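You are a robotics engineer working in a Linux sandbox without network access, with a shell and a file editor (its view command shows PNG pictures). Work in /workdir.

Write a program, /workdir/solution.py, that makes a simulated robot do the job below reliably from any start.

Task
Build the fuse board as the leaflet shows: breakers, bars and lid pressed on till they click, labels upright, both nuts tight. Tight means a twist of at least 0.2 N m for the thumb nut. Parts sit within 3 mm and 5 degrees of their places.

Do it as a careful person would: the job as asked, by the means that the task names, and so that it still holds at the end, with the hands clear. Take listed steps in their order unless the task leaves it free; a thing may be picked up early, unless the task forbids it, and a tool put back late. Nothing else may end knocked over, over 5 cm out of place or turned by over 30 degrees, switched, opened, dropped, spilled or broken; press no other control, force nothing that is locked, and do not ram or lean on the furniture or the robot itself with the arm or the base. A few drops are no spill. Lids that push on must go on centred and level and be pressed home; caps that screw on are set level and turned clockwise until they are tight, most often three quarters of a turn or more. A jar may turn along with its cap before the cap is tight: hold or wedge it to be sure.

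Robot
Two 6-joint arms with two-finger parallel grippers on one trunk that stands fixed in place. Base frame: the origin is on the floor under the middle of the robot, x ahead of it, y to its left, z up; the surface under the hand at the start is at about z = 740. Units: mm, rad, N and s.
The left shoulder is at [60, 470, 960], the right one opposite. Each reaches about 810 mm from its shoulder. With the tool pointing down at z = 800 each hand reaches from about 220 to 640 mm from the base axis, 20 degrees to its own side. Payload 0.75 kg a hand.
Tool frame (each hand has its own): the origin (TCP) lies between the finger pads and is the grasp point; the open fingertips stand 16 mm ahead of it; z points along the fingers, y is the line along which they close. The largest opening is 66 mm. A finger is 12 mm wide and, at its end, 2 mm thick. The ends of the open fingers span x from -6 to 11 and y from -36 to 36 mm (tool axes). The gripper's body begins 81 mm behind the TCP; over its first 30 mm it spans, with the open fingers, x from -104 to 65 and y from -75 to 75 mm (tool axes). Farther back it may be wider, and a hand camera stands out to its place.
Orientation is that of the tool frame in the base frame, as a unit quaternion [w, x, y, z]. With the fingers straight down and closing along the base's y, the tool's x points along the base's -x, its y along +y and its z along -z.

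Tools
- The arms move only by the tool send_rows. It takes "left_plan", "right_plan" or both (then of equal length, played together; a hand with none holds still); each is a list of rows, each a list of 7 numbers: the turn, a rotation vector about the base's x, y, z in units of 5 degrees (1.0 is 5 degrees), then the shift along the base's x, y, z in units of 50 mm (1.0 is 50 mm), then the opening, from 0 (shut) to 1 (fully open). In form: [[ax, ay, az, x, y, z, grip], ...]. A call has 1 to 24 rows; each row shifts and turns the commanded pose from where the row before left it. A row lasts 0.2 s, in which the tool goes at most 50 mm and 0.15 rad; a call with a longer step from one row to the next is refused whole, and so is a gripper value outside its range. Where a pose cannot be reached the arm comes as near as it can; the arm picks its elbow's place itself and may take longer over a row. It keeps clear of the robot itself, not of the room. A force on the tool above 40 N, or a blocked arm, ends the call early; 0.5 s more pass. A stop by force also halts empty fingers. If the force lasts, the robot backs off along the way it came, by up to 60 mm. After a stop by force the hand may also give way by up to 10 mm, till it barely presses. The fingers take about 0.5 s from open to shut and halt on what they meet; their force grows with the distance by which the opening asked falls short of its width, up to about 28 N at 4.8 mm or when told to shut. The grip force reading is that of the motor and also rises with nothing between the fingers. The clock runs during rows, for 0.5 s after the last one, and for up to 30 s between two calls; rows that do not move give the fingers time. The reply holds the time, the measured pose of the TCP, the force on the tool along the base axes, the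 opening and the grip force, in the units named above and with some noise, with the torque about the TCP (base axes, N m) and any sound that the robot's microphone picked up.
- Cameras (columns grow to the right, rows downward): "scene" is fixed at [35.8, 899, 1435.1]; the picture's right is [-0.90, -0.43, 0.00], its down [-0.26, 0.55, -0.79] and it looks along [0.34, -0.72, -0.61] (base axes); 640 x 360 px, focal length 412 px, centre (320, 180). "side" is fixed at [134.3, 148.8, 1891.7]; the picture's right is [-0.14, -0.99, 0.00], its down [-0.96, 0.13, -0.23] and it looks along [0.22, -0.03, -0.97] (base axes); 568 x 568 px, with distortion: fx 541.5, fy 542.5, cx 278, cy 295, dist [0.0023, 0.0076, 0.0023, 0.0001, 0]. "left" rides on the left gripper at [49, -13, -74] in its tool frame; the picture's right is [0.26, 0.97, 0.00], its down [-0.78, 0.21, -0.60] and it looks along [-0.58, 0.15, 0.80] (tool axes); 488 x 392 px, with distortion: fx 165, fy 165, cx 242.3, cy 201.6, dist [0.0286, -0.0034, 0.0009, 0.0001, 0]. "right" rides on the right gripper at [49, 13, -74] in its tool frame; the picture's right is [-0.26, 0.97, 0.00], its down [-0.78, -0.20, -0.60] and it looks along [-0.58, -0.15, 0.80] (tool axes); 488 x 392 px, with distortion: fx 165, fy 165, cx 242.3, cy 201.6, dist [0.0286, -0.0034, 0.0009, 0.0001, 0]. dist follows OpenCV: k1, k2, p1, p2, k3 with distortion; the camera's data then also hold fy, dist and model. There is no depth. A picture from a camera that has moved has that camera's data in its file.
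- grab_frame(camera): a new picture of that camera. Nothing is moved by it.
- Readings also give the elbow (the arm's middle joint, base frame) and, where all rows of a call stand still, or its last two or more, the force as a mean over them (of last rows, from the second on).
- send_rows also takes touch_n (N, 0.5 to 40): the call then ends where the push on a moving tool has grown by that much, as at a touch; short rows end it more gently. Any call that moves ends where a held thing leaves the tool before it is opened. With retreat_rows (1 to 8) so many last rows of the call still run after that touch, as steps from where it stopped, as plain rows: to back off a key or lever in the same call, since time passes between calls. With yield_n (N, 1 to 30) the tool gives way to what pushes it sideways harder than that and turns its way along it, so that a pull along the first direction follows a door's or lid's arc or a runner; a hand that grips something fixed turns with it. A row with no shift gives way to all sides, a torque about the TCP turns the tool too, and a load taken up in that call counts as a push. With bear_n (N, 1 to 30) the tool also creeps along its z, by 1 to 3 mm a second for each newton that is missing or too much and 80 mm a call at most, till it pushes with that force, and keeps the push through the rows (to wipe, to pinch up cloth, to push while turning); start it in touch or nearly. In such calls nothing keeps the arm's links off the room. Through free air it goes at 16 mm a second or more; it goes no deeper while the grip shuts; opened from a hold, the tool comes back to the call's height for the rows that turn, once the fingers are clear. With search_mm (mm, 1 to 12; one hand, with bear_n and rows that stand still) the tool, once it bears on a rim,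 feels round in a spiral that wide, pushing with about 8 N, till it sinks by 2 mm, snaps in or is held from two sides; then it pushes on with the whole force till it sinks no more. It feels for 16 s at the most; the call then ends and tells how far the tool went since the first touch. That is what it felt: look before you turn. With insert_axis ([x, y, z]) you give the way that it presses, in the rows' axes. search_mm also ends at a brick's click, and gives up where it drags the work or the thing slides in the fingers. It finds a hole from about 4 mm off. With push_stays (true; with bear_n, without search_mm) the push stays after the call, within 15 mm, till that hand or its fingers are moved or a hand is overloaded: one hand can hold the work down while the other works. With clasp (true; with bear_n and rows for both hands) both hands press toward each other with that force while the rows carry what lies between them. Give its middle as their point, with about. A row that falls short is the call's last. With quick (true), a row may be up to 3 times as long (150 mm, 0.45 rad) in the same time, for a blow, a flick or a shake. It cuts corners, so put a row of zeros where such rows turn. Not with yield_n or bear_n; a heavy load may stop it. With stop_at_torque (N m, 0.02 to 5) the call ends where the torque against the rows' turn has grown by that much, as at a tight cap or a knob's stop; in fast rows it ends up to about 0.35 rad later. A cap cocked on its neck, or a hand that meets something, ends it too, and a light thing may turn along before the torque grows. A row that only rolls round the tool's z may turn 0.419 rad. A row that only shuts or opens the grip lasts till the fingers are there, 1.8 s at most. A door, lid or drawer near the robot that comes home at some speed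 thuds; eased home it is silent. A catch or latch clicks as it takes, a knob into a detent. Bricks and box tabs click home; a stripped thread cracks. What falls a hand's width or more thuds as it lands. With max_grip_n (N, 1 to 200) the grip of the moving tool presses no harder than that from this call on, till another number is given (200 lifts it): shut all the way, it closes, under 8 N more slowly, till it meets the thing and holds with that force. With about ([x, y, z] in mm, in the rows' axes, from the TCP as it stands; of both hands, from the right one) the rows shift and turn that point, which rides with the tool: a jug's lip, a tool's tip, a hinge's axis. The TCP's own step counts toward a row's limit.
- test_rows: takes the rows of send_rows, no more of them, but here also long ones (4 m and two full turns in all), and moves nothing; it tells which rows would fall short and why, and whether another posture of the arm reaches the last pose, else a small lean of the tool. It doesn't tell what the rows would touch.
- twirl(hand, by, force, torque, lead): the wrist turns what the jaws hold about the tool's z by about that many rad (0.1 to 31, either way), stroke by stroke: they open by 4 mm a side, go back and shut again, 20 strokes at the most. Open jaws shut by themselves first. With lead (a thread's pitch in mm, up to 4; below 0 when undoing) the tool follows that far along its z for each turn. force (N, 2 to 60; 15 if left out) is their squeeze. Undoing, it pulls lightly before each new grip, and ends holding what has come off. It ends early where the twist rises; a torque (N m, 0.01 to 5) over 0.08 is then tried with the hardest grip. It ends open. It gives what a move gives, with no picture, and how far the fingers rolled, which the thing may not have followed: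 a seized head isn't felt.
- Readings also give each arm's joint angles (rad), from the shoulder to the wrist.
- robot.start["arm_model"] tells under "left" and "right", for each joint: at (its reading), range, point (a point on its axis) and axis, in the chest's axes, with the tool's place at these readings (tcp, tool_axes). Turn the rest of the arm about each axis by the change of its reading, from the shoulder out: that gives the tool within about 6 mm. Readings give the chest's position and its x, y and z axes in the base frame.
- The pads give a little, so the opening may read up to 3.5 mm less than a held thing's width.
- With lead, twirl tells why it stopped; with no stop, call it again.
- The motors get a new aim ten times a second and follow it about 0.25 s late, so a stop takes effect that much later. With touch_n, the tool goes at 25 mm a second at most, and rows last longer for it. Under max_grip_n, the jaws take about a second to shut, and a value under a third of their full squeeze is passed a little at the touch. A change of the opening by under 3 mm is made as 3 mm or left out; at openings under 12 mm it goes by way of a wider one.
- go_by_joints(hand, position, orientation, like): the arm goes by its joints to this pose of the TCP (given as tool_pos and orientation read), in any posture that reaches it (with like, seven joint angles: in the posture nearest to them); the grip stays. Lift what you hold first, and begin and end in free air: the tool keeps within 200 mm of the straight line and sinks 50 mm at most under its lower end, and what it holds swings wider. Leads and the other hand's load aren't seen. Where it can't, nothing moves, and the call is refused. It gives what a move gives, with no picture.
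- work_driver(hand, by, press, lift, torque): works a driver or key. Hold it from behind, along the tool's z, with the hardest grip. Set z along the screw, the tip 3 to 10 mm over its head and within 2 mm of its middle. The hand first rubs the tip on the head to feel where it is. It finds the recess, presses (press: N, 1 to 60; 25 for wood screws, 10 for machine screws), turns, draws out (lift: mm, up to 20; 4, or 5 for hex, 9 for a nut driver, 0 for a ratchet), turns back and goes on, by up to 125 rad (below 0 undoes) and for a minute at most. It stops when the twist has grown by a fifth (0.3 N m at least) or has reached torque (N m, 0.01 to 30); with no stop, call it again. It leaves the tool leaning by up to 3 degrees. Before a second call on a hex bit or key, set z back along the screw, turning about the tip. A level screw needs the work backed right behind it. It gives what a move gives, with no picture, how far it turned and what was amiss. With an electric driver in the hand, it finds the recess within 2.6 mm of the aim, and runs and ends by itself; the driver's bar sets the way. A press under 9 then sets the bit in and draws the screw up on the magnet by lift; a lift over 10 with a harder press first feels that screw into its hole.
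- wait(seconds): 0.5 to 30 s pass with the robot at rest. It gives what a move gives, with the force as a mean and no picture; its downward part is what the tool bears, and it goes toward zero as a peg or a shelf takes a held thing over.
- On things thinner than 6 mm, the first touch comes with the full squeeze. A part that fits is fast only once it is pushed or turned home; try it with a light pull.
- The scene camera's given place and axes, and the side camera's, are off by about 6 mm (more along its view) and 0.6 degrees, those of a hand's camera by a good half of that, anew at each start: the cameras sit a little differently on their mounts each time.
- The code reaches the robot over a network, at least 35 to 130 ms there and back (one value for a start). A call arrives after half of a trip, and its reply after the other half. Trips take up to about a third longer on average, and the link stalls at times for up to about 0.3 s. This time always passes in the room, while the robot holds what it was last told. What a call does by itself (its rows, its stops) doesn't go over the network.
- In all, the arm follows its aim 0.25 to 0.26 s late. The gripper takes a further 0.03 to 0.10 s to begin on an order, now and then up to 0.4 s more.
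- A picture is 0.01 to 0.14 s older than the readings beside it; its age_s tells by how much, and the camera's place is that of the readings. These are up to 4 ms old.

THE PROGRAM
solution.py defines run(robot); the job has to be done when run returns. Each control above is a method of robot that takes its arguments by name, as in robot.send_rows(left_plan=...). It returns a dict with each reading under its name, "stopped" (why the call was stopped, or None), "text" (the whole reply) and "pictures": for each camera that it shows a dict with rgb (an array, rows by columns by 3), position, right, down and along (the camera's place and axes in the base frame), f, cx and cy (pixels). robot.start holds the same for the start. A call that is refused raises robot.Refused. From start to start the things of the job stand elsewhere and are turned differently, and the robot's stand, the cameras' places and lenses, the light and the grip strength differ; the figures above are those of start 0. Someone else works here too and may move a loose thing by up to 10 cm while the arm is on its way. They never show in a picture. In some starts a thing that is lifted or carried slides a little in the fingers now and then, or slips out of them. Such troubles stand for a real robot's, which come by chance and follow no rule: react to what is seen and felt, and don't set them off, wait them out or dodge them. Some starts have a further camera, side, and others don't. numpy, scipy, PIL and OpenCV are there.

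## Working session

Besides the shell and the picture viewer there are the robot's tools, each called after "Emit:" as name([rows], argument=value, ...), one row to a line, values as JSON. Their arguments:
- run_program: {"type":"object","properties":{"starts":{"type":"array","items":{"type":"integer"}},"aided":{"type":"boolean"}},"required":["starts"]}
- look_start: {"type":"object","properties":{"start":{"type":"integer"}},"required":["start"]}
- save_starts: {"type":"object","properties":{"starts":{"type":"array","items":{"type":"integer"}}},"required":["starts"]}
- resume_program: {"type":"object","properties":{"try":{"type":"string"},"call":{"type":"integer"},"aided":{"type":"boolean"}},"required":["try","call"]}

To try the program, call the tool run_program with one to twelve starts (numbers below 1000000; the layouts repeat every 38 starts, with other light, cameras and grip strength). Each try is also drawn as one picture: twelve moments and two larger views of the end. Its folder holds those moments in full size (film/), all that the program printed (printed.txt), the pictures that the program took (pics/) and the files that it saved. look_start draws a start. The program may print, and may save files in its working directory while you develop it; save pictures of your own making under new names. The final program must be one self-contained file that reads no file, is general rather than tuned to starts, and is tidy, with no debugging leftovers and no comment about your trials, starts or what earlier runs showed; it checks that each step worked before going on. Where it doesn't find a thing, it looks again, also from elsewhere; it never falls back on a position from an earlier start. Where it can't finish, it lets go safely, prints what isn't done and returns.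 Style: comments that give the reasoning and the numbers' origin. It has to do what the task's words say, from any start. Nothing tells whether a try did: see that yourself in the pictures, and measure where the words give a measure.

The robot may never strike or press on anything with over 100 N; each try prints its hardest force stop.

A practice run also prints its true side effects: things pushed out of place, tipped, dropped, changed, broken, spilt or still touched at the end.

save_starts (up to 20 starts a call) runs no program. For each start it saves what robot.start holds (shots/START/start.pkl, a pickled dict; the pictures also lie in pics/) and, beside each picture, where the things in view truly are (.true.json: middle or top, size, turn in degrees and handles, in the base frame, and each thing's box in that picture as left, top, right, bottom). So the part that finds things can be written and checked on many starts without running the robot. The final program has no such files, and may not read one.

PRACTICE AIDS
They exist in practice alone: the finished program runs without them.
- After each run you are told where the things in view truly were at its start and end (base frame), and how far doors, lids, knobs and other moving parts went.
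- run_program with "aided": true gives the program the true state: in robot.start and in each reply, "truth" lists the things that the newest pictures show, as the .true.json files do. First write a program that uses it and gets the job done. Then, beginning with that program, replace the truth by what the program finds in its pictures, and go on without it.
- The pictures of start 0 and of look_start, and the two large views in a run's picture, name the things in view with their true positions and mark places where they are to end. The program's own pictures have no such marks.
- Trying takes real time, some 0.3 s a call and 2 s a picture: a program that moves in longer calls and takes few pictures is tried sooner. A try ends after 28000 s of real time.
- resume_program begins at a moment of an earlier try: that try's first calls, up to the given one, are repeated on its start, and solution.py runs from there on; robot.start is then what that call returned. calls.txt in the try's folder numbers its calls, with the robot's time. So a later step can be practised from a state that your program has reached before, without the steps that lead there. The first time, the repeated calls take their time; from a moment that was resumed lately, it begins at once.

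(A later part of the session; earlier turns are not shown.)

View /workdir/v/a.png

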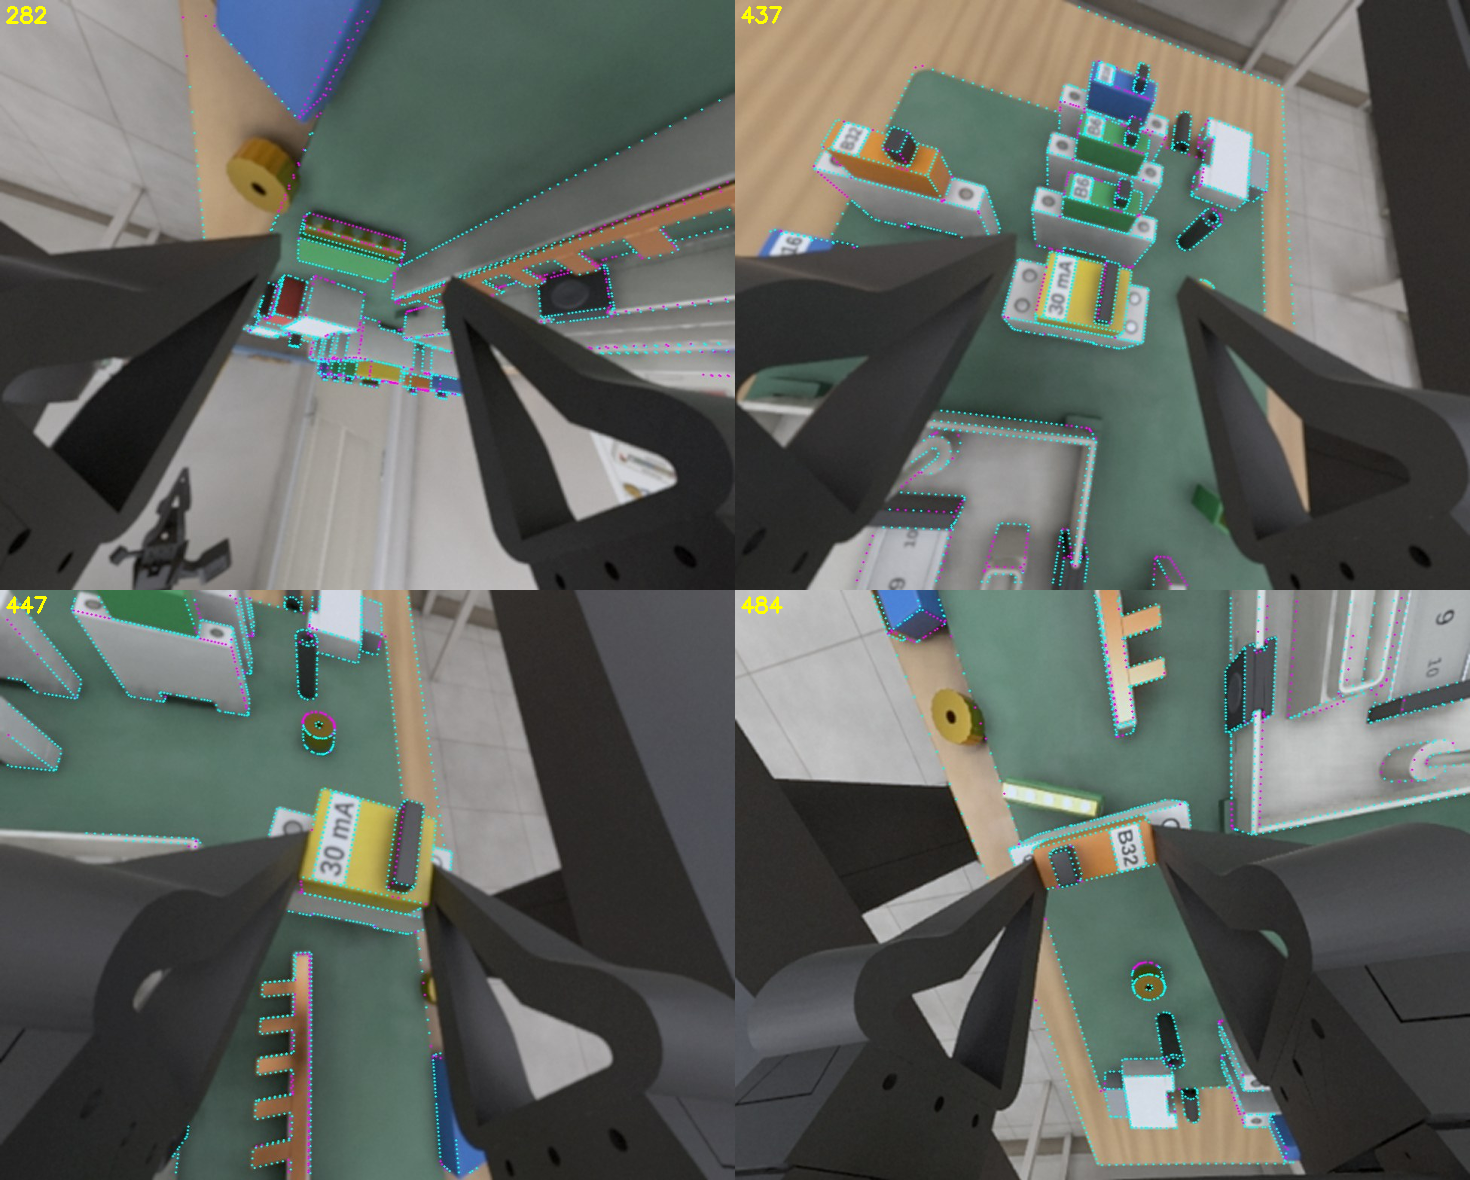

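```bash
cd /workdir && wc -l src/*.py dev/*.py && cat src/10_base.py src/20_shape.py
```

```text
    84 src/10_base.py
   116 src/20_shape.py
   120 src/25_parts.py
   282 src/30_sight.py
   130 src/35_belief.py
   116 src/40_arm.py
   142 src/45_scene.py
   273 src/47_find.py
    59 src/48_room.py
   176 src/50_motion.py
   191 src/60_plan.py
   458 src/70_job.py
    23 dev/ba0.py
     6 dev/ed.py
    26 dev/ex0.py
   127 dev/h.py
    62 dev/k0.py
   110 dev/m0.py
     8 dev/mk.py
    71 dev/mock.py
    16 dev/ov.py
     5 dev/ovs.py
    38 dev/p1.py
    20 dev/p2.py
    17 dev/p3.py
     9 dev/pv.py
    15 dev/sv.py
    18 dev/t1.py
    12 dev/t10.py
    22 dev/t11.py
     8 dev/t12.py
    43 dev/t13.py
    25 dev/t14.py
     7 dev/t15.py
    27 dev/t2.py
    10 dev/t20.py
    20 dev/t21.py
    18 dev/t22.py
    13 dev/t23.py
    12 dev/t24.py
    31 dev/t25.py
     8 dev/t26.py
    50 dev/t27.py
    11 dev/t28.py
    13 dev/t29.py
     6 dev/t3.py
    18 dev/t30.py
     6 dev/t4.py
    31 dev/t5.py
    33 dev/t6.py
    38 dev/t7.py
    15 dev/t8.py
    10 dev/t9.py
    10 dev/u1.py
    17 dev/u2.py
     8 dev/u3.py
    23 dev/u4.py
     8 dev/u5.py
    15 dev/u6.py
     6 dev/v0.py
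    40 dev/vw.py
   123 dev/x0.py
  3455 total
import collections
import contextlib
import functools
import itertools
import re

import cv2
import numpy as np
from scipy.spatial import ConvexHull
from scipy.spatial.transform import Rotation

X, Y, Z = np.eye(3)
DEG = np.pi / 180
norm = np.linalg.norm
dice = np.random.default_rng(0)


# ---------------------------------------------------------------- poses

def rot(vector):
    """Matrix of a rotation vector, or matrices of several."""
    vector = np.asarray(vector, float)
    return cv2.Rodrigues(vector)[0] if vector.ndim == 1 else Rotation.from_rotvec(vector).as_matrix()


def turn_of(R):
    """Rotation vector of a matrix, or of the matrix in a pose."""
    return Rotation.from_matrix(R[..., :3, :3]).as_rotvec()


def pose(R=np.eye(3), p=(0, 0, 0)):
    """A pose as a 4 x 4 matrix. This and the functions below also take stacks of poses."""
    T = np.zeros(np.broadcast_shapes(np.shape(R)[:-2], np.shape(p)[:-1]) + (4, 4))
    T[..., :3, :3], T[..., :3, 3], T[..., 3, 3] = R, p, 1
    return T


def inv(T):
    R = T[..., :3, :3].swapaxes(-1, -2)
    return pose(R, -(R @ T[..., :3, 3:])[..., 0])


def place(T, points):
    """Points carried by a pose."""
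    shift = T[:3, 3] if T.ndim == 2 else T[:, None, :3, 3] if np.ndim(points) > 1 else T[:, :3, 3]
    return points @ T[..., :3, :3].swapaxes(-1, -2) + shift


def nudged(T, step):
    """A pose shifted by step[:3] and turned about its own origin by step[3:], in the outer frame's axes."""
    return pose(rot(step[..., 3:]) @ T[..., :3, :3], T[..., :3, 3] + step[..., :3])


def shifted(T, shift):
    return pose(T[..., :3, :3], T[..., :3, 3] + shift)


def gap(A, B):
    """The step that nudges A into B."""
    return np.r_[B[:3, 3] - A[:3, 3], turn_of(B[:3, :3] @ A[:3, :3].T)]


def unit(v):
    return v / np.maximum(norm(v, axis=-1, keepdims=True), 1e-9)


def dot(a, b):
    return np.einsum('...i,...i', a, b)


def spreads(shift, degrees):
    """Six standard deviations of a pose, from one or three in mm and one or three in degrees."""
    return np.r_[np.broadcast_to(shift, 3), np.broadcast_to(degrees, 3) * DEG]


def climb(score, starts, spread, rounds, keep=12, brood=40, settle=lambda poses: poses):
    """Random search for the poses that score best: the leaders breed in ever smaller steps. Best first."""
    poses, marks = starts, score(starts)
    for k in range(rounds):
        leaders = np.argsort(-marks)[:keep]
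        parents = np.repeat(poses[leaders], brood, 0)
        young = settle(nudged(parents, dice.normal(size=(len(parents), 6)) * spread * 0.65 ** k))
        poses, marks = np.vstack([poses[leaders], young]), np.r_[marks[leaders], score(young)]
    return poses[np.argsort(-marks)]


# ---------------------------------------------------------------- shapes

# Colours (RGB) of faces that look up, in a picture whose colour cast has been taken out.
PAINT = {
    'none': (120, 120, 120), 'mat': (77, 107, 93), 'wood': (175, 145, 108), 'white': (205, 206, 208),
    'black': (42, 42, 41), 'red': (188, 60, 55), 'yellow': (235, 210, 68), 'orange': (208, 124, 58),
    'blue': (68, 108, 190), 'green': (72, 155, 92), 'grey': (140, 147, 157), 'copper': (180, 115, 66),
    'brass': (170, 136, 42), 'steel': (160, 162, 165), 'smoke': (81, 94, 84), 'hole': (14, 14, 14),
    'mirror': (130, 130, 60),
}
COLOUR = {name: k for k, name in enumerate(PAINT)}
RGB = np.array(list(PAINT.values()), np.float32)
MOST_FACES = 14


def box(xs, ys, zs, colour, solid=True):
    """A box by its spans; a lone number is a width about zero. What isn't solid is only print on a face."""
    spans = [(-s / 2, s / 2) if np.isscalar(s) else s for s in (xs, ys, zs)]
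    return np.array(list(itertools.product(*spans)), float), colour, solid


def rod(a, b, across, span, colour, axis=2, solid=True):
    """A cylinder along an axis as a prism of 12 sides, whose flats and corners miss the circle alike."""
    angle = np.arange(12) * np.pi / 6
    ring = np.c_[np.cos(angle), np.sin(angle)] * across / 2 * 1.017 + (a, b)
    return np.vstack([np.insert(ring, axis, end, 1) for end in span]), colour, solid


class Shape:
    """A union of convex pieces, with points along its edges, which are what is sought in pictures."""

    def __init__(self, pieces, step=2.5):
        self.corners = [corners for corners, _, _ in pieces]
        self.colour = np.array([COLOUR[colour] for _, colour, _ in pieces])
        self.solid = np.array([solid for _, _, solid in pieces])
        self.step = step
        self.faces = [self.faces_of(corners) for corners in self.corners]
        self.count = np.array([len(faces) for faces in self.faces])
        self.planes = np.array([np.resize(faces, (MOST_FACES, 4)) for faces in self.faces], np.float32)
        spans = [np.c_[corners.min(0), corners.max(0)] for corners in self.corners]
        self.boxes = np.array([list(itertools.product(*span)) for span in spans])
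        everything = np.vstack([c for c, solid in zip(self.corners, self.solid) if solid])
        self.hull = everything[ConvexHull(everything).vertices]
        self.middle = (everything.min(0) + everything.max(0)) / 2
        self.radius = norm(self.hull - self.middle, axis=1).max()
        self.sample_edges()
        self.sample_faces()
        self.skin = np.vstack([self.hull, self.points[::max(1, len(self.points) // 90)]])

    @staticmethod
    def faces_of(corners):
        planes = ConvexHull(corners).equations
        return planes[np.unique(planes.round(4) + 0.0, axis=0, return_index=True)[1]]

    def heights(self, points):
        """How far each point lies outside each piece, by its nearest face; below zero it is inside."""
        flat = self.planes.reshape(-1, 4)
        return (points @ flat[:, :3].T + flat[:, 3]).reshape(-1, *self.planes.shape[:2]).max(2)

    def outside(self, points):
        """How far each point is from the shape, at least."""
        return self.heights(points)[:, self.solid].min(1)

    def colour_at(self, points):
        """Colour of the last piece that holds each point, or -1."""
        inside = self.heights(points) < 0
        last = inside.shape[1] - 1 - inside[:, ::-1].argmax(1)
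        return np.where(inside.any(1), self.colour[last], -1)

    def sample_edges(self):
        rows, first = [], 0
        for corners, faces in zip(self.corners, self.faces):
            touching = np.abs(corners @ faces[:, :3].T + faces[:, 3]) < 1e-3
            for f, g in itertools.combinations(range(len(faces)), 2):
                ends = np.flatnonzero(touching[:, f] & touching[:, g])
                if len(ends) == 2:
                    length = norm(corners[ends[0]] - corners[ends[1]])
                    n = int(length / self.step + 0.8) if length < 1 else max(1, round(length / self.step))
                    rows += [(*(ends + first), (k + .5) / n, length / n, *faces[f, :3], *faces[g, :3])
                             for k in range(n)]
            first += len(corners)
        rows = np.array(rows)
        corners = np.vstack(self.corners)
        a, b = corners[rows[:, 0].astype(int)], corners[rows[:, 1].astype(int)]
        points, n1, n2 = a + (b - a) * rows[:, 2:3], rows[:, 4:7], rows[:, 7:10]
        # The four quarters round an edge tell a true edge from a buried one or a seam in a plain face.
        own, one, two, out = (self.colour_at(points + 0.03 * (s * n1 + t * n2))
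                              for s, t in ((-1, -1), (1, -1), (-1, 1), (1, 1)))
        buried = (one >= 0) & (two >= 0) & (out >= 0)
        seam = (out < 0) & (((one == own) & (two < 0)) | ((two == own) & (one < 0)))
        smooth = dot(n1, n2) > 0.8
        keep = ~buried & (~seam | smooth)
        keep &= np.isin(np.arange(len(rows)), np.unique(points.round(2), axis=0, return_index=True)[1])
        self.recipe = rows[keep, :3]
        self.points, self.along, self.lengths = points[keep], unit(b - a)[keep], rows[keep, 3]
        self.n1, self.n2, self.smooth = n1[keep], n2[keep], smooth[keep]
        self.hollow = (out >= 0)[keep]

    def sample_faces(self, wanted=170):
        """Spots on the outside, each with its normal, its colour and the area that it stands for."""
        hulls = [ConvexHull(corners) for corners in self.corners]
        triangles = np.vstack([hull.points[hull.simplices] for hull in hulls])
        normals = np.vstack([hull.equations[:, :3] for hull in hulls])
        areas = norm(np.cross(triangles[:, 1] - triangles[:, 0], triangles[:, 2] - triangles[:, 0]), axis=1) / 2
        # Small pieces, which tell a part's way round, get more than their share of spots.
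        share = np.sqrt(areas) / np.sqrt(areas).sum()
        chosen = np.searchsorted(np.cumsum(share), (np.arange(wanted) + 0.5) / wanted)
        spots = np.einsum('kj,kji->ki', dice.dirichlet((2, 2, 2), wanted), triangles[chosen])
        outside = self.colour_at(spots + 0.05 * normals[chosen]) < 0
        chosen, self.spots = chosen[outside], spots[outside]
        self.facing, self.areas = normals[chosen], (areas / share / wanted)[chosen]
        self.tints = self.colour_at(self.spots - 0.01 * self.facing)
```

```bash
cd /workdir && cat src/50_motion.py
```

```text
# ---------------------------------------------------------------- moving an arm

# A joint trails its command by this much (rad) for friction, whichever way it last went.
FRICTION = np.array([2.8, 17, 7, 2.6, 4, 3.9]) * 1e-3
# The joints' stiffness in N m / rad, from how the force reading grows as the command goes beyond a touch.
STIFFNESS = np.array([50, 330, 280, 95, 46, 13])


class Trouble(Exception):
    """Something went otherwise than planned; the step in hand is looked at afresh."""


def eased(path, lengths):
    """Rows along a path whose legs take so many rows each at full speed. The first and last go at half speed."""
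    way = np.r_[0, np.cumsum(lengths + 1e-9)]
    steps = np.ones(int(np.ceil(way[-1] + 0.9)))
    steps[[0, -1]] = 0.5
    marks = np.cumsum(steps) / steps.sum() * way[-1]
    return np.stack([np.interp(marks, way, column) for column in path.T], 1)


class Arm:
    """Drives one hand. The commands lead the wanted joint angles by what sag and friction will take off them."""

    def __init__(self, robot, scene, name):
        self.robot, self.scene, self.name = robot, scene, name
        self.hand, self.tool = scene.hands[name], scene.hands[name].tool
        self.way, self.bias, self.grip, self.in_step, self.clicks = np.zeros(6), np.zeros(6), 1.0, False, 0
        self.note(robot.start)
        self.aim = self.tool.q + self.sag(self.tool.q)

    def note(self, reply):
        self.reply, self.tool.q = reply, read_joints(reply, self.name)
        self.hand.opening = reply[self.name + '_opening']
        self.clicks += bool(re.search('heard.*(snap|click)', reply['text']))

    def call(self, control, **arguments):
        try:
            self.note(getattr(self.robot, control)(**arguments))
        except self.robot.Refused as refusal:
            raise Trouble(f'{control} was refused: {refusal}')

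    def sag(self, q):
        """What the arm's weight takes off each joint, as measured: in mrad, by levers in units of 100 mm."""
        T, axes, points = self.tool.chain(q)
        lever = lambda joint, point: np.cross(point - points[joint], -Z) @ axes[joint] / 100
        elbow, wrist, tip = points[2], points[3], T[:3, 3]
        return 1e-3 * np.array([0, -27.9 - 11 * lever(1, elbow) + 5.3 * lever(1, wrist), 11.8 - 5.8 * lever(2, wrist),
                                -4 * lever(3, tip), -0.5 - 3.1 * lever(4, tip), 1])

    def sync(self):
        """Rows only add to the command, which is unknown at the start and after a stop; this sets it outright."""
        T = self.tool.chain(self.aim)[0]
        x, y, z, w = Rotation.from_matrix(T[:3, :3]).as_quat()
        self.call('go_by_joints', hand=self.name, position=T[:3, 3].tolist(), orientation=[w, x, y, z],
                  like=np.insert(self.aim, 2, 0).tolist())
        self.in_step, self.bias = True, np.zeros(6)

    def send(self, aims, grips=None, **options):
        """Plays commanded joint angles, one a row."""
        T = self.tool.chain(np.vstack([self.aim, aims]))[0]
        rows = np.c_[turn_of(T[1:, :3, :3] @ T[:-1, :3, :3].swapaxes(1, 2)) / (5 * DEG),
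                     np.diff(T[:, :3, 3], axis=0) / 50, np.broadcast_to(self.grip if grips is None else grips, len(aims))]
        for first in range(0, len(rows), 24):
            part = rows[first:first + 24]
            self.call('send_rows', **{self.name + '_plan': part.tolist()}, **options)
            self.aim, self.grip = aims[first + len(part) - 1], part[-1, 6]
            if self.reply['stopped']:
                self.aim, self.in_step = self.tool.q, False
                raise Trouble(f'the {self.name} arm was stopped: {self.reply["stopped"]}')

    def follow(self, path, speed=42, rest=1, grip=None, force=0, **options):
        """Takes the joints along a path of readings, at speed mm a row, and learns from where they come to rest."""
        start, path = self.tool.q, np.vstack([self.tool.q, path])
        T = self.tool.chain(path)[0]
        turns = norm(turn_of(T[1:, :3, :3] @ T[:-1, :3, :3].swapaxes(1, 2)), axis=1)
        wanted = eased(path, np.maximum(norm(np.diff(T[:, :3, 3], axis=0), axis=1), turns * 350) / speed)
        aims, way, lead = [], self.way, self.aim - start - self.sag(start) - self.bias - FRICTION * self.way
        lead = np.clip(lead, -0.008, 0.008) * (force == 0)
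        for q, step in zip(wanted, np.diff(wanted, axis=0, prepend=[start])):
            self.way = np.clip(self.way + step / 0.001, -1, 1)
            lead = lead * np.where(np.abs(step) > 0.0005, 0.8, 1) * (np.abs(self.way + way) > 0.5)
            aims.append(q + self.sag(q) + self.bias + FRICTION * self.way + lead + self.strain(q, force))
        self.send(self.within_limits(np.array(aims + aims[-1:] * rest)), grip, **options)
        if force:
            return
        gone = np.minimum(np.abs(self.tool.q - start) / 0.004, 1) * np.abs(self.way)
        self.bias += 0.15 * gone * (wanted[-1] + lead - self.tool.q)

    def within_limits(self, aims):
        """Halves rows that would go further than a row may: 50 mm and 0.15 rad."""
        for _ in range(5):
            T = self.tool.chain(np.vstack([self.aim, aims]))[0]
            steps = np.array([gap(a, b) for a, b in zip(T, T[1:])])
            long = np.flatnonzero((norm(steps[:, :3], axis=1) > 49.5) | (norm(steps[:, 3:], axis=1) > 0.148))
            if not len(long):
                return aims
            aims = np.insert(aims, long, (np.vstack([self.aim, aims])[long] + aims[long]) / 2, 0)
        raise Trouble(f'the {self.name} arm has no smooth way there')

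    def straight(self, A, B):
        """Joint readings along the straight way from one true pose to another."""
        step = gap(A, B)
        count = int(max(norm(step[:3]) / 6, norm(step[3:]) / 0.04)) + 1
        return self.tool.joints(nudged(A, np.outer(np.arange(1, count + 1) / count, step)))

    def line(self, *stops, speed=20, **options):
        path = np.vstack([self.straight(A, B) for A, B in zip([self.tool.T, *stops], stops)])
        if self.tool.margin(path[-1]) < -0.12 or np.abs(np.diff(path, axis=0)).max(initial=0) > 1:
            raise Trouble(f'the {self.name} arm can not reach there')
        self.follow(path, speed, **options)

    def outline(self):
        """Balls round the open hand and what it holds, in the tool's frame."""
        held = self.hand.held
        if held is None:
            return balls_at(OPEN), RADII
        skin = place(held.local, held.shape.skin)
        return np.vstack([balls_at(self.hand.opening), skin]), np.r_[RADII, np.zeros(len(skin), int)]

    def above(self, T, room, least, way=Z):
        """The first pose over T, by least mm or more, with room all round; or the last that the arm reaches."""
        heights = np.arange(0, 160, 5)
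        poses, (points, radii) = shifted(T, np.outer(heights, way)), self.outline()
        enough = (room.headroom(place(poses, points), radii, 10) > 5) & (heights >= least)
        beyond = self.tool.margin(self.tool.joints(poses[1:])) < -0.06
        return poses[(enough | np.r_[beyond, True]).argmax()]

    def travel(self, T, sky, opening=None):
        """Goes straight up, across by the joints, and straight down to T. The shoulder lifts it over what is high."""
        if not self.in_step:
            self.line(self.above(self.tool.T, sky, 0))
            self.sync()
        start, (points, radii) = self.tool.T, self.outline()
        ends = np.array([self.above(start, sky, 0), self.above(T, sky, 0)])
        way, lifts = np.linspace(*self.tool.joints(ends), 25), np.outer(np.arange(0, 0.5, 0.025), np.eye(6)[1])
        poses = self.tool.at(way[:, None] - lifts).reshape(-1, 4, 4)
        needed = lifts[np.minimum(sky.headroom(place(poses, points), radii, 10), 3).reshape(25, -1).argmax(1)]
        needed = (needed - 0.03 * np.abs(np.arange(25) - np.arange(25)[:, None])[..., None]).max(1)
        way[1:-1] -= needed[1:-1]
        self.follow(np.vstack([self.straight(start, ends[0]), way, self.straight(ends[1], T)]),
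                    34 if self.hand.held else 44, grip=None if opening is None else opening / OPEN)

    def strain(self, q, force, twist=0):
        """By how much the commands must lead the joints for the pads to push down so hard, and turn clockwise."""
        T, axes, points = self.tool.chain(q)
        pads = place(T, PADS)
        return np.array([axis @ (np.cross(pads - point, -Z * force) / 1000 - Z * twist)
                         for axis, point in zip(axes, points)]) / STIFFNESS

    def press(self, T, force, rows=3, rest=1):
        """Pushes straight down at pose T. A command that merely lay lower would also push sideways, and slide."""
        q = self.tool.joints(T)
        self.way = np.clip((self.tool.joints(shifted(T, -Z * 3)) - q) / 0.001, -1, 1) * (force > 0)
        aim = q + self.sag(q) + self.bias + FRICTION * self.way + self.strain(q, force)
        self.send(self.within_limits(np.vstack([np.linspace(self.aim, aim, rows + 1)[1:]] + [aim] * rest)))

    def twist(self, poses, torque):
        """Turns the hand through poses while it presses down a little. Tells whether it got to the end."""
        try:
            self.follow(self.tool.joints(poses), 48, force=3, stop_at_torque=torque)
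        except Trouble as trouble:
            if 'torque' not in str(trouble):
                raise
            return False
        self.press(self.tool.T, 0, rows=1, rest=0)
        return True

    def jaws(self, opening):
        self.send(np.tile(self.aim, (2, 1)), min(opening / OPEN, 1))

    def look(self):
        picture = self.robot.grab_frame(camera=self.name)['pictures'][self.name]
        return self.scene.see(self.hand, picture)
```

```bash
cd /workdir && cat src/40_arm.py src/25_parts.py
```

```text
# ---------------------------------------------------------------- the arms

# Links (mm) as robot.start["arm_model"] gives them: the elbow is 300 along and 60 off the upper arm.
SHOULDER, ELBOW, FOREARM, HAND = np.array([60, 470, 960.]), np.array([60, 0, 300.]), 300, 199.7
TOOL_AXES = np.array([[0, 0, 1.], [0, 1, 0], [-1, 0, 0]])
# The joints' ranges less a margin. The elbow is straight at 0.2 rad and the wrist at 0, where neither steers.
LOWEST = np.array([-1.2, -1.6, 0.42, -2.2, 0.22, -2.95])
HIGHEST = np.array([1.9, 1.19, 2.75, 2.2, 2.1, 2.95])
OPEN = 66
# The middle of what the pads hold, in the tool's frame: near the fingertips, which meet first.
PADS, FINGERTIP = np.array([2, 0, 10.]), np.array([2.6, 0, 15.75])
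# Beyond its lasting offset, a joint lies about this far (rad) off its reading: an encoder's step.
WANDER = 0.0015


def spin(axis, angle):
    """Matrices of turns about x, y or z (0, 1, 2)."""
    R = np.zeros(np.shape(angle) + (3, 3))
    a, b = (axis + 1) % 3, (axis + 2) % 3
    R[..., axis, axis] = 1
    R[..., a, a] = R[..., b, b] = np.cos(angle)
    R[..., b, a] = np.sin(angle)
    R[..., a, b] = -R[..., b, a]
    return R


class Tool(Frame):
    """The true pose of a hand. Each joint lies off its reading by a lasting offset and by a smaller part, its
    wander, which changes as the arm moves; the pictures correct both."""

    def __init__(self, side, base):
        self.side, self.parent = side, base
        self.shoulder = SHOULDER * (1, -side, 1)
        self.q, self.offset, self.wander = np.zeros((3, 6))
        self.known = None, None

    def chain(self, q):
        """The tool's pose in the base frame at joint angles q, the joints' axes and a point on each."""
        s, q = self.side, np.moveaxis(q, -1, 0)
        swivel = spin(2, s * q[0])
        upper = swivel @ spin(1, q[1])
        fore = upper @ spin(1, q[2] - np.pi / 2)
        rolled = fore @ spin(0, s * q[3])
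        hand = rolled @ spin(1, q[4])
        elbow = self.shoulder + upper @ ELBOW
        wrist = elbow + fore[..., 0] * FOREARM
        T = pose(hand @ spin(0, s * q[5]) @ TOOL_AXES, wrist + hand[..., 0] * HAND)
        axes = s * swivel[..., 2], swivel[..., 1], swivel[..., 1], s * fore[..., 0], rolled[..., 1], s * hand[..., 0]
        return T, axes, (self.shoulder, self.shoulder, elbow, wrist, wrist, wrist)

    def solve(self, T):
        """Joint angles, elbow up, for poses in the base frame. Out of reach the elbow comes out straight."""
        s, upper = self.side, norm(ELBOW)
        wrist = T[..., :3, 3] - HAND * T[..., :3, 2] - self.shoulder
        far, yaw = norm(wrist, axis=-1), np.arctan2(wrist[..., 1], wrist[..., 0])
        rise = np.arcsin(wrist[..., 2] / far)
        near_angle = np.arccos(np.clip((upper ** 2 + far ** 2 - FOREARM ** 2) / (2 * upper * far), -1, 1))
        far_angle = np.arccos(np.clip((FOREARM ** 2 + far ** 2 - upper ** 2) / (2 * FOREARM * far), -1, 1))
        lean, pitch = np.pi / 2 - rise - near_angle - np.arctan2(ELBOW[0], ELBOW[2]), far_angle - rise
        M = (spin(2, yaw) @ spin(1, pitch)).swapaxes(-1, -2) @ T[..., :3, :3] @ TOOL_AXES.T
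        return np.stack([s * yaw, lean, pitch + np.pi / 2 - lean, s * np.arctan2(M[..., 1, 0], -M[..., 2, 0]),
                         np.arccos(np.clip(M[..., 0, 0], -1, 1)), s * np.arctan2(M[..., 0, 1], M[..., 0, 2])], -1)

    @property
    def local(self):
        q = self.q + self.offset + self.wander
        if self.known[0] != q.tobytes():
            self.known = q.tobytes(), self.chain(q)
        return self.known[1][0]

    def correct(self, step):
        self.offset, self.wander = self.offset + step[:6], self.wander + step[6:]

    @property
    def mean(self):
        return self.offset, self.wander

    @mean.setter
    def mean(self, value):
        self.offset, self.wander = value

    def twists(self):
        _, axes, points = self.chain(self.q + self.offset + self.wander)
        axes = np.array(axes) @ self.parent.T[:3, :3].T
        return np.tile(np.c_[np.cross(place(self.parent.T, np.array(points)), axes), axes].T, 2)

    def at(self, q):
        """Where the hand truly is when its joints read q."""
        return self.parent.T @ self.chain(q + self.offset + self.wander)[0]

    def joints(self, T):
        """What the joints must read for the hand to be truly at T."""
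        return self.solve(inv(self.parent.T) @ T) - self.offset - self.wander

    def margin(self, q):
        """How far, in rad, readings q are from the nearest limit; below zero they are beyond it."""
        true = q + self.offset + self.wander
        return np.minimum(np.minimum(q, true) - LOWEST, HIGHEST - q).min(-1)

    def slack(self, T, rise=0):
        """The margin at many poses and straight above them, where it may be a little less."""
        wrists = T[:, :3, 3] - HAND * T[:, :3, 2] - place(self.parent.T, self.shoulder)
        slack, near = np.full(len(T), -1.0), np.flatnonzero(norm(wrists, axis=1) < norm(ELBOW) + FOREARM + 10)
        low, high = self.joints(T[near]), self.joints(shifted(T[near], Z * rise))
        slack[near] = np.minimum(self.margin(low), self.margin(high) + 0.05) - (np.abs(high - low).max(1) > 1.2)
        return slack


def read_pose(reply, name):
    w, x, y, z = reply[name + '_orientation']
    return pose(Rotation.from_quat([x, y, z, w]).as_matrix(), reply[name + '_tool_pos'])


def read_joints(reply, name):
    """The six joints that move; the third of the seven readings is a dummy."""
    return np.delete(np.array(reply[name + '_joint angles'], float), 2)
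# ---------------------------------------------------------------- the things of the job
# All places are given in the housing's frame: its origin is in the middle of the housing's underside, on the
# mat; x points away from the robot, y to its left. A part's own frame is that of its seat, with the origin in
# the middle of its underside. The sizes (mm) were measured by fitting these shapes to hand camera pictures.

FLOOR, WALL_TOP, SILL, BOSS_TOP, STUD_TOP = 4, 28, 8, 20, 73
STUDS, NOTCHES, SOCKETS = (122, -122), (70, 0, -70), (48, -48)
NOTCH_X, SOCKET_X, TROUGH_X, TROUGH_FLOOR = -85.3, 63.7, -50.4, 29
MAT = (-232, 106.6), (-404, 463), (-8, 0)
TABLE = (-271, 420), (-566, 640), (-38, -8)
NOSE_TOP, COVER_TOP, FIN_X, NUT_HEIGHT = 67.3, 34.4, 54.8, 16


def both(span):
    return span, (-span[1], -span[0])


def fence(xs, ys, zs, thick, colour):
    """Four walls whose outsides span xs and ys."""
    return [box((xs[0], xs[0] + thick), ys, zs, colour), box((xs[1] - thick, xs[1]), ys, zs, colour),
            box(xs, (ys[0], ys[0] + thick), zs, colour), box(xs, (ys[1] - thick, ys[1]), zs, colour)]


def housing_pieces():
    front, ends = (-87, -83.7), [140] + [y + side for y in NOTCHES for side in (11.6, -11.6)] + [-140]
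    trough = (TROUGH_X - 8.6, TROUGH_X + 8.6), (-85.7, 85.7)
    pieces = [box(174, 280, (0, FLOOR), 'white'), box((83.7, 87), 280, (0, WALL_TOP), 'white'),
              box(front, 280, (0, SILL), 'white'), box(35.6, 180.8, (FLOOR, 11.4), 'steel'),
              box(*trough, (FLOOR, TROUGH_FLOOR), 'white'), *fence(*trough, (TROUGH_FLOOR, 37.3), 2.5, 'white')]
    pieces += [box(front, ends[k:k + 2], (0, WALL_TOP), 'white') for k in (0, 2, 4, 6)]
    pieces += [box(174, ys, (0, WALL_TOP), 'white') for ys in both((136.7, 140))]
    pieces += [box(39.2, ys, (FLOOR, 21.2), 'black') for ys in both((90.4, 97.6))]
    for y in STUDS:
        pieces += [rod(0, y, 18, (FLOOR, BOSS_TOP), 'white'), rod(0, y, 6, (BOSS_TOP, STUD_TOP), 'white')]
    for y, colour in zip(SOCKETS, ('blue', 'green')):
        pieces += fence((SOCKET_X - 10, SOCKET_X + 10), (y - 31, y + 31), (FLOOR, 12.8), 2, colour)
    return pieces


def module_pieces(slots, colour):
    """A module for the rail, whose slots are 18 mm apart. Its label is on the far side, its lever on the near."""
    width = 18 * slots - 1.5
    pieces = [box(80.7, width, (7.4, 47.3), 'white'), box(44.2, width, (47.3, NOSE_TOP), colour)]
    pieces += [box(xs, width, (0, 7.4), 'white') for xs in both((18.3, 40.35))]
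    if colour != 'grey':
        pieces += [box((-13.4, -6.4), width - 4, (NOSE_TOP, 75.7), 'black'),
                   box((7.9, 18.3), width - 0.3, (NOSE_TOP, NOSE_TOP + 0.1), 'white', solid=False)]
    return pieces


def bar_pieces(colour):
    return [box(13.4, 55.5, (0, 26.4), colour), box(7.8, 52, (26.4, 33.4), 'brass')]


def cover_pieces():
    plate = (COVER_TOP - 2.5, COVER_TOP)
    pieces = [box(174, ys, plate, 'white') for ys in both((90.3, 139.8))]
    pieces += [box(xs, 279.6, plate, 'white') for xs in both((23.3, 87))]
    pieces += fence((-87, 87), (-139.8, 139.8), (0, COVER_TOP), 3, 'white')
    pieces += fence((-25.8, 25.8), (-92.8, 92.8), (COVER_TOP, 39.5), 2.5, 'white')
    pieces += [box(xs, 61.7, (COVER_TOP, 47.6), 'white') for xs in both((FIN_X - 4.2, FIN_X + 4.2))]
    return pieces + [rod(0, y, 7.4, (COVER_TOP - 1, COVER_TOP + 0.1), 'hole', solid=False) for y in STUDS]


def comb_pieces():
    copper = (22.6, 23.8)
    return ([box(9.8, 163, (0, 22.6), 'white'), box(8, 161, copper, 'copper')]
            + [box((4, 21.1), (y - 3.6, y + 3.6), copper, 'copper') for y in range(-63, 64, 18)])


def leaflet_pieces():
    """Room, in steps, for an A3 card that leans back by 30 degrees; the origin is in the middle of its foot."""
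    return [box((10 * k, 200), 480, (0, 17 * (k + 1)), 'white') for k in range(15)]


def finger_pieces(side):
    """A finger in the tool's frame, with y counted from its pad."""
    def slab(*levels):
        return np.array([(x, side * y, z) for xs, ys, z in levels for x in xs for y in ys], float), 'black', True
    waist = (-20.7, 17.8), (5, 23.1), -35
    return ([slab(((-2.35, 7.55), (0, 1.4), 15.75), waist)],
            [slab(waist, ((-28.5, 18), (6.5, 24), -57)), box(41, (7 * side, 24.5 * side), (-85, -56), 'black'),
             rod(17, -48, 22, (3.5 * side, 25.5 * side), 'black', axis=1)])


MODULES = {'main': (2, 'red'), 'trip': (2, 'yellow'), 'orange': (1, 'orange'), 'blue': (1, 'blue'),
           'green': (1, 'green'), 'blank': (1, 'grey')}
SHAPES = {
    'housing': Shape(housing_pieces(), 3.5), 'leaflet': Shape(leaflet_pieces(), 100),
    'mat': Shape([box(*MAT, 'mat')], 8), 'table': Shape([box(*TABLE, 'wood')], 10),
    **{kind: Shape(module_pieces(*sort), 2) for kind, sort in MODULES.items()},
    'neutral': Shape(bar_pieces('blue'), 2), 'earth': Shape(bar_pieces('green'), 2),
    'grommet': Shape([box(xs, 28.5, (0, 22.4), 'black') for xs in both((2.4, 6.3))]
                     + [box(4.8, 22, (3, 22.4), 'black')], 1.5),
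    'sleeve': Shape([rod(0, 0, 15.8, (0, 39.8), 'black'), rod(0, 0, 9.3, (-0.1, 39.9), 'hole', solid=False)], 1.5),
    'nut': Shape([rod(0, 0, 25.3, (0, NUT_HEIGHT), 'mirror'),
                  rod(0, 0, 25.1, (-0.1, NUT_HEIGHT + 0.1), 'brass', solid=False),
                  rod(0, 0, 5.6, (-0.2, NUT_HEIGHT + 0.2), 'hole', solid=False)], 1.5),
    'comb': Shape(comb_pieces(), 2.5), 'cover': Shape(cover_pieces(), 4),
    'lid': Shape([box(57.3, 191.2, (0, 24), 'smoke')], 4),
    'trunk': Shape([box((-300, 204), 1240, (0, 833), 'black')], 200),
    'clutter': Shape([box(1000, 1500, (0, 90), 'black')], 200),
    'palm': Shape([box(46, 150, (-111, -81), 'black')], 20),
    **{('blade', side): Shape(finger_pieces(side)[0], 2) for side in (1, -1)},
    **{('knuckle', side): Shape(finger_pieces(side)[1], 20) for side in (1, -1)},
}


def slot(first, slots=1):
    """The seat of a module on the rail, whose slots are counted from the left."""
    return pose(p=(0, 81 - 18 * (first - 1) - 9 * (slots - 1), FLOOR))


# The leaflet's steps in their order: each part with its seat.
SEATS = [*[('grommet', pose(p=(NOTCH_X, y, SILL - 3))) for y in NOTCHES],
         *[(kind, pose(p=(SOCKET_X, y, FLOOR))) for kind, y in zip(('neutral', 'earth'), SOCKETS)],
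         ('main', slot(1, 2)), ('trip', slot(3, 2)), ('orange', slot(5)), ('blue', slot(6)), ('blue', slot(7)),
         ('green', slot(8)), ('green', slot(9)), ('blank', slot(10)), ('comb', pose(p=(TROUGH_X, 0, TROUGH_FLOOR))),
         *[('sleeve', pose(p=(0, y, BOSS_TOP))) for y in STUDS], ('cover', pose(p=(0, 0, WALL_TOP))),
         *[('nut', pose(p=(0, y, WALL_TOP + COVER_TOP))) for y in STUDS], ('lid', pose(p=(0, 0, WALL_TOP + COVER_TOP)))]
```

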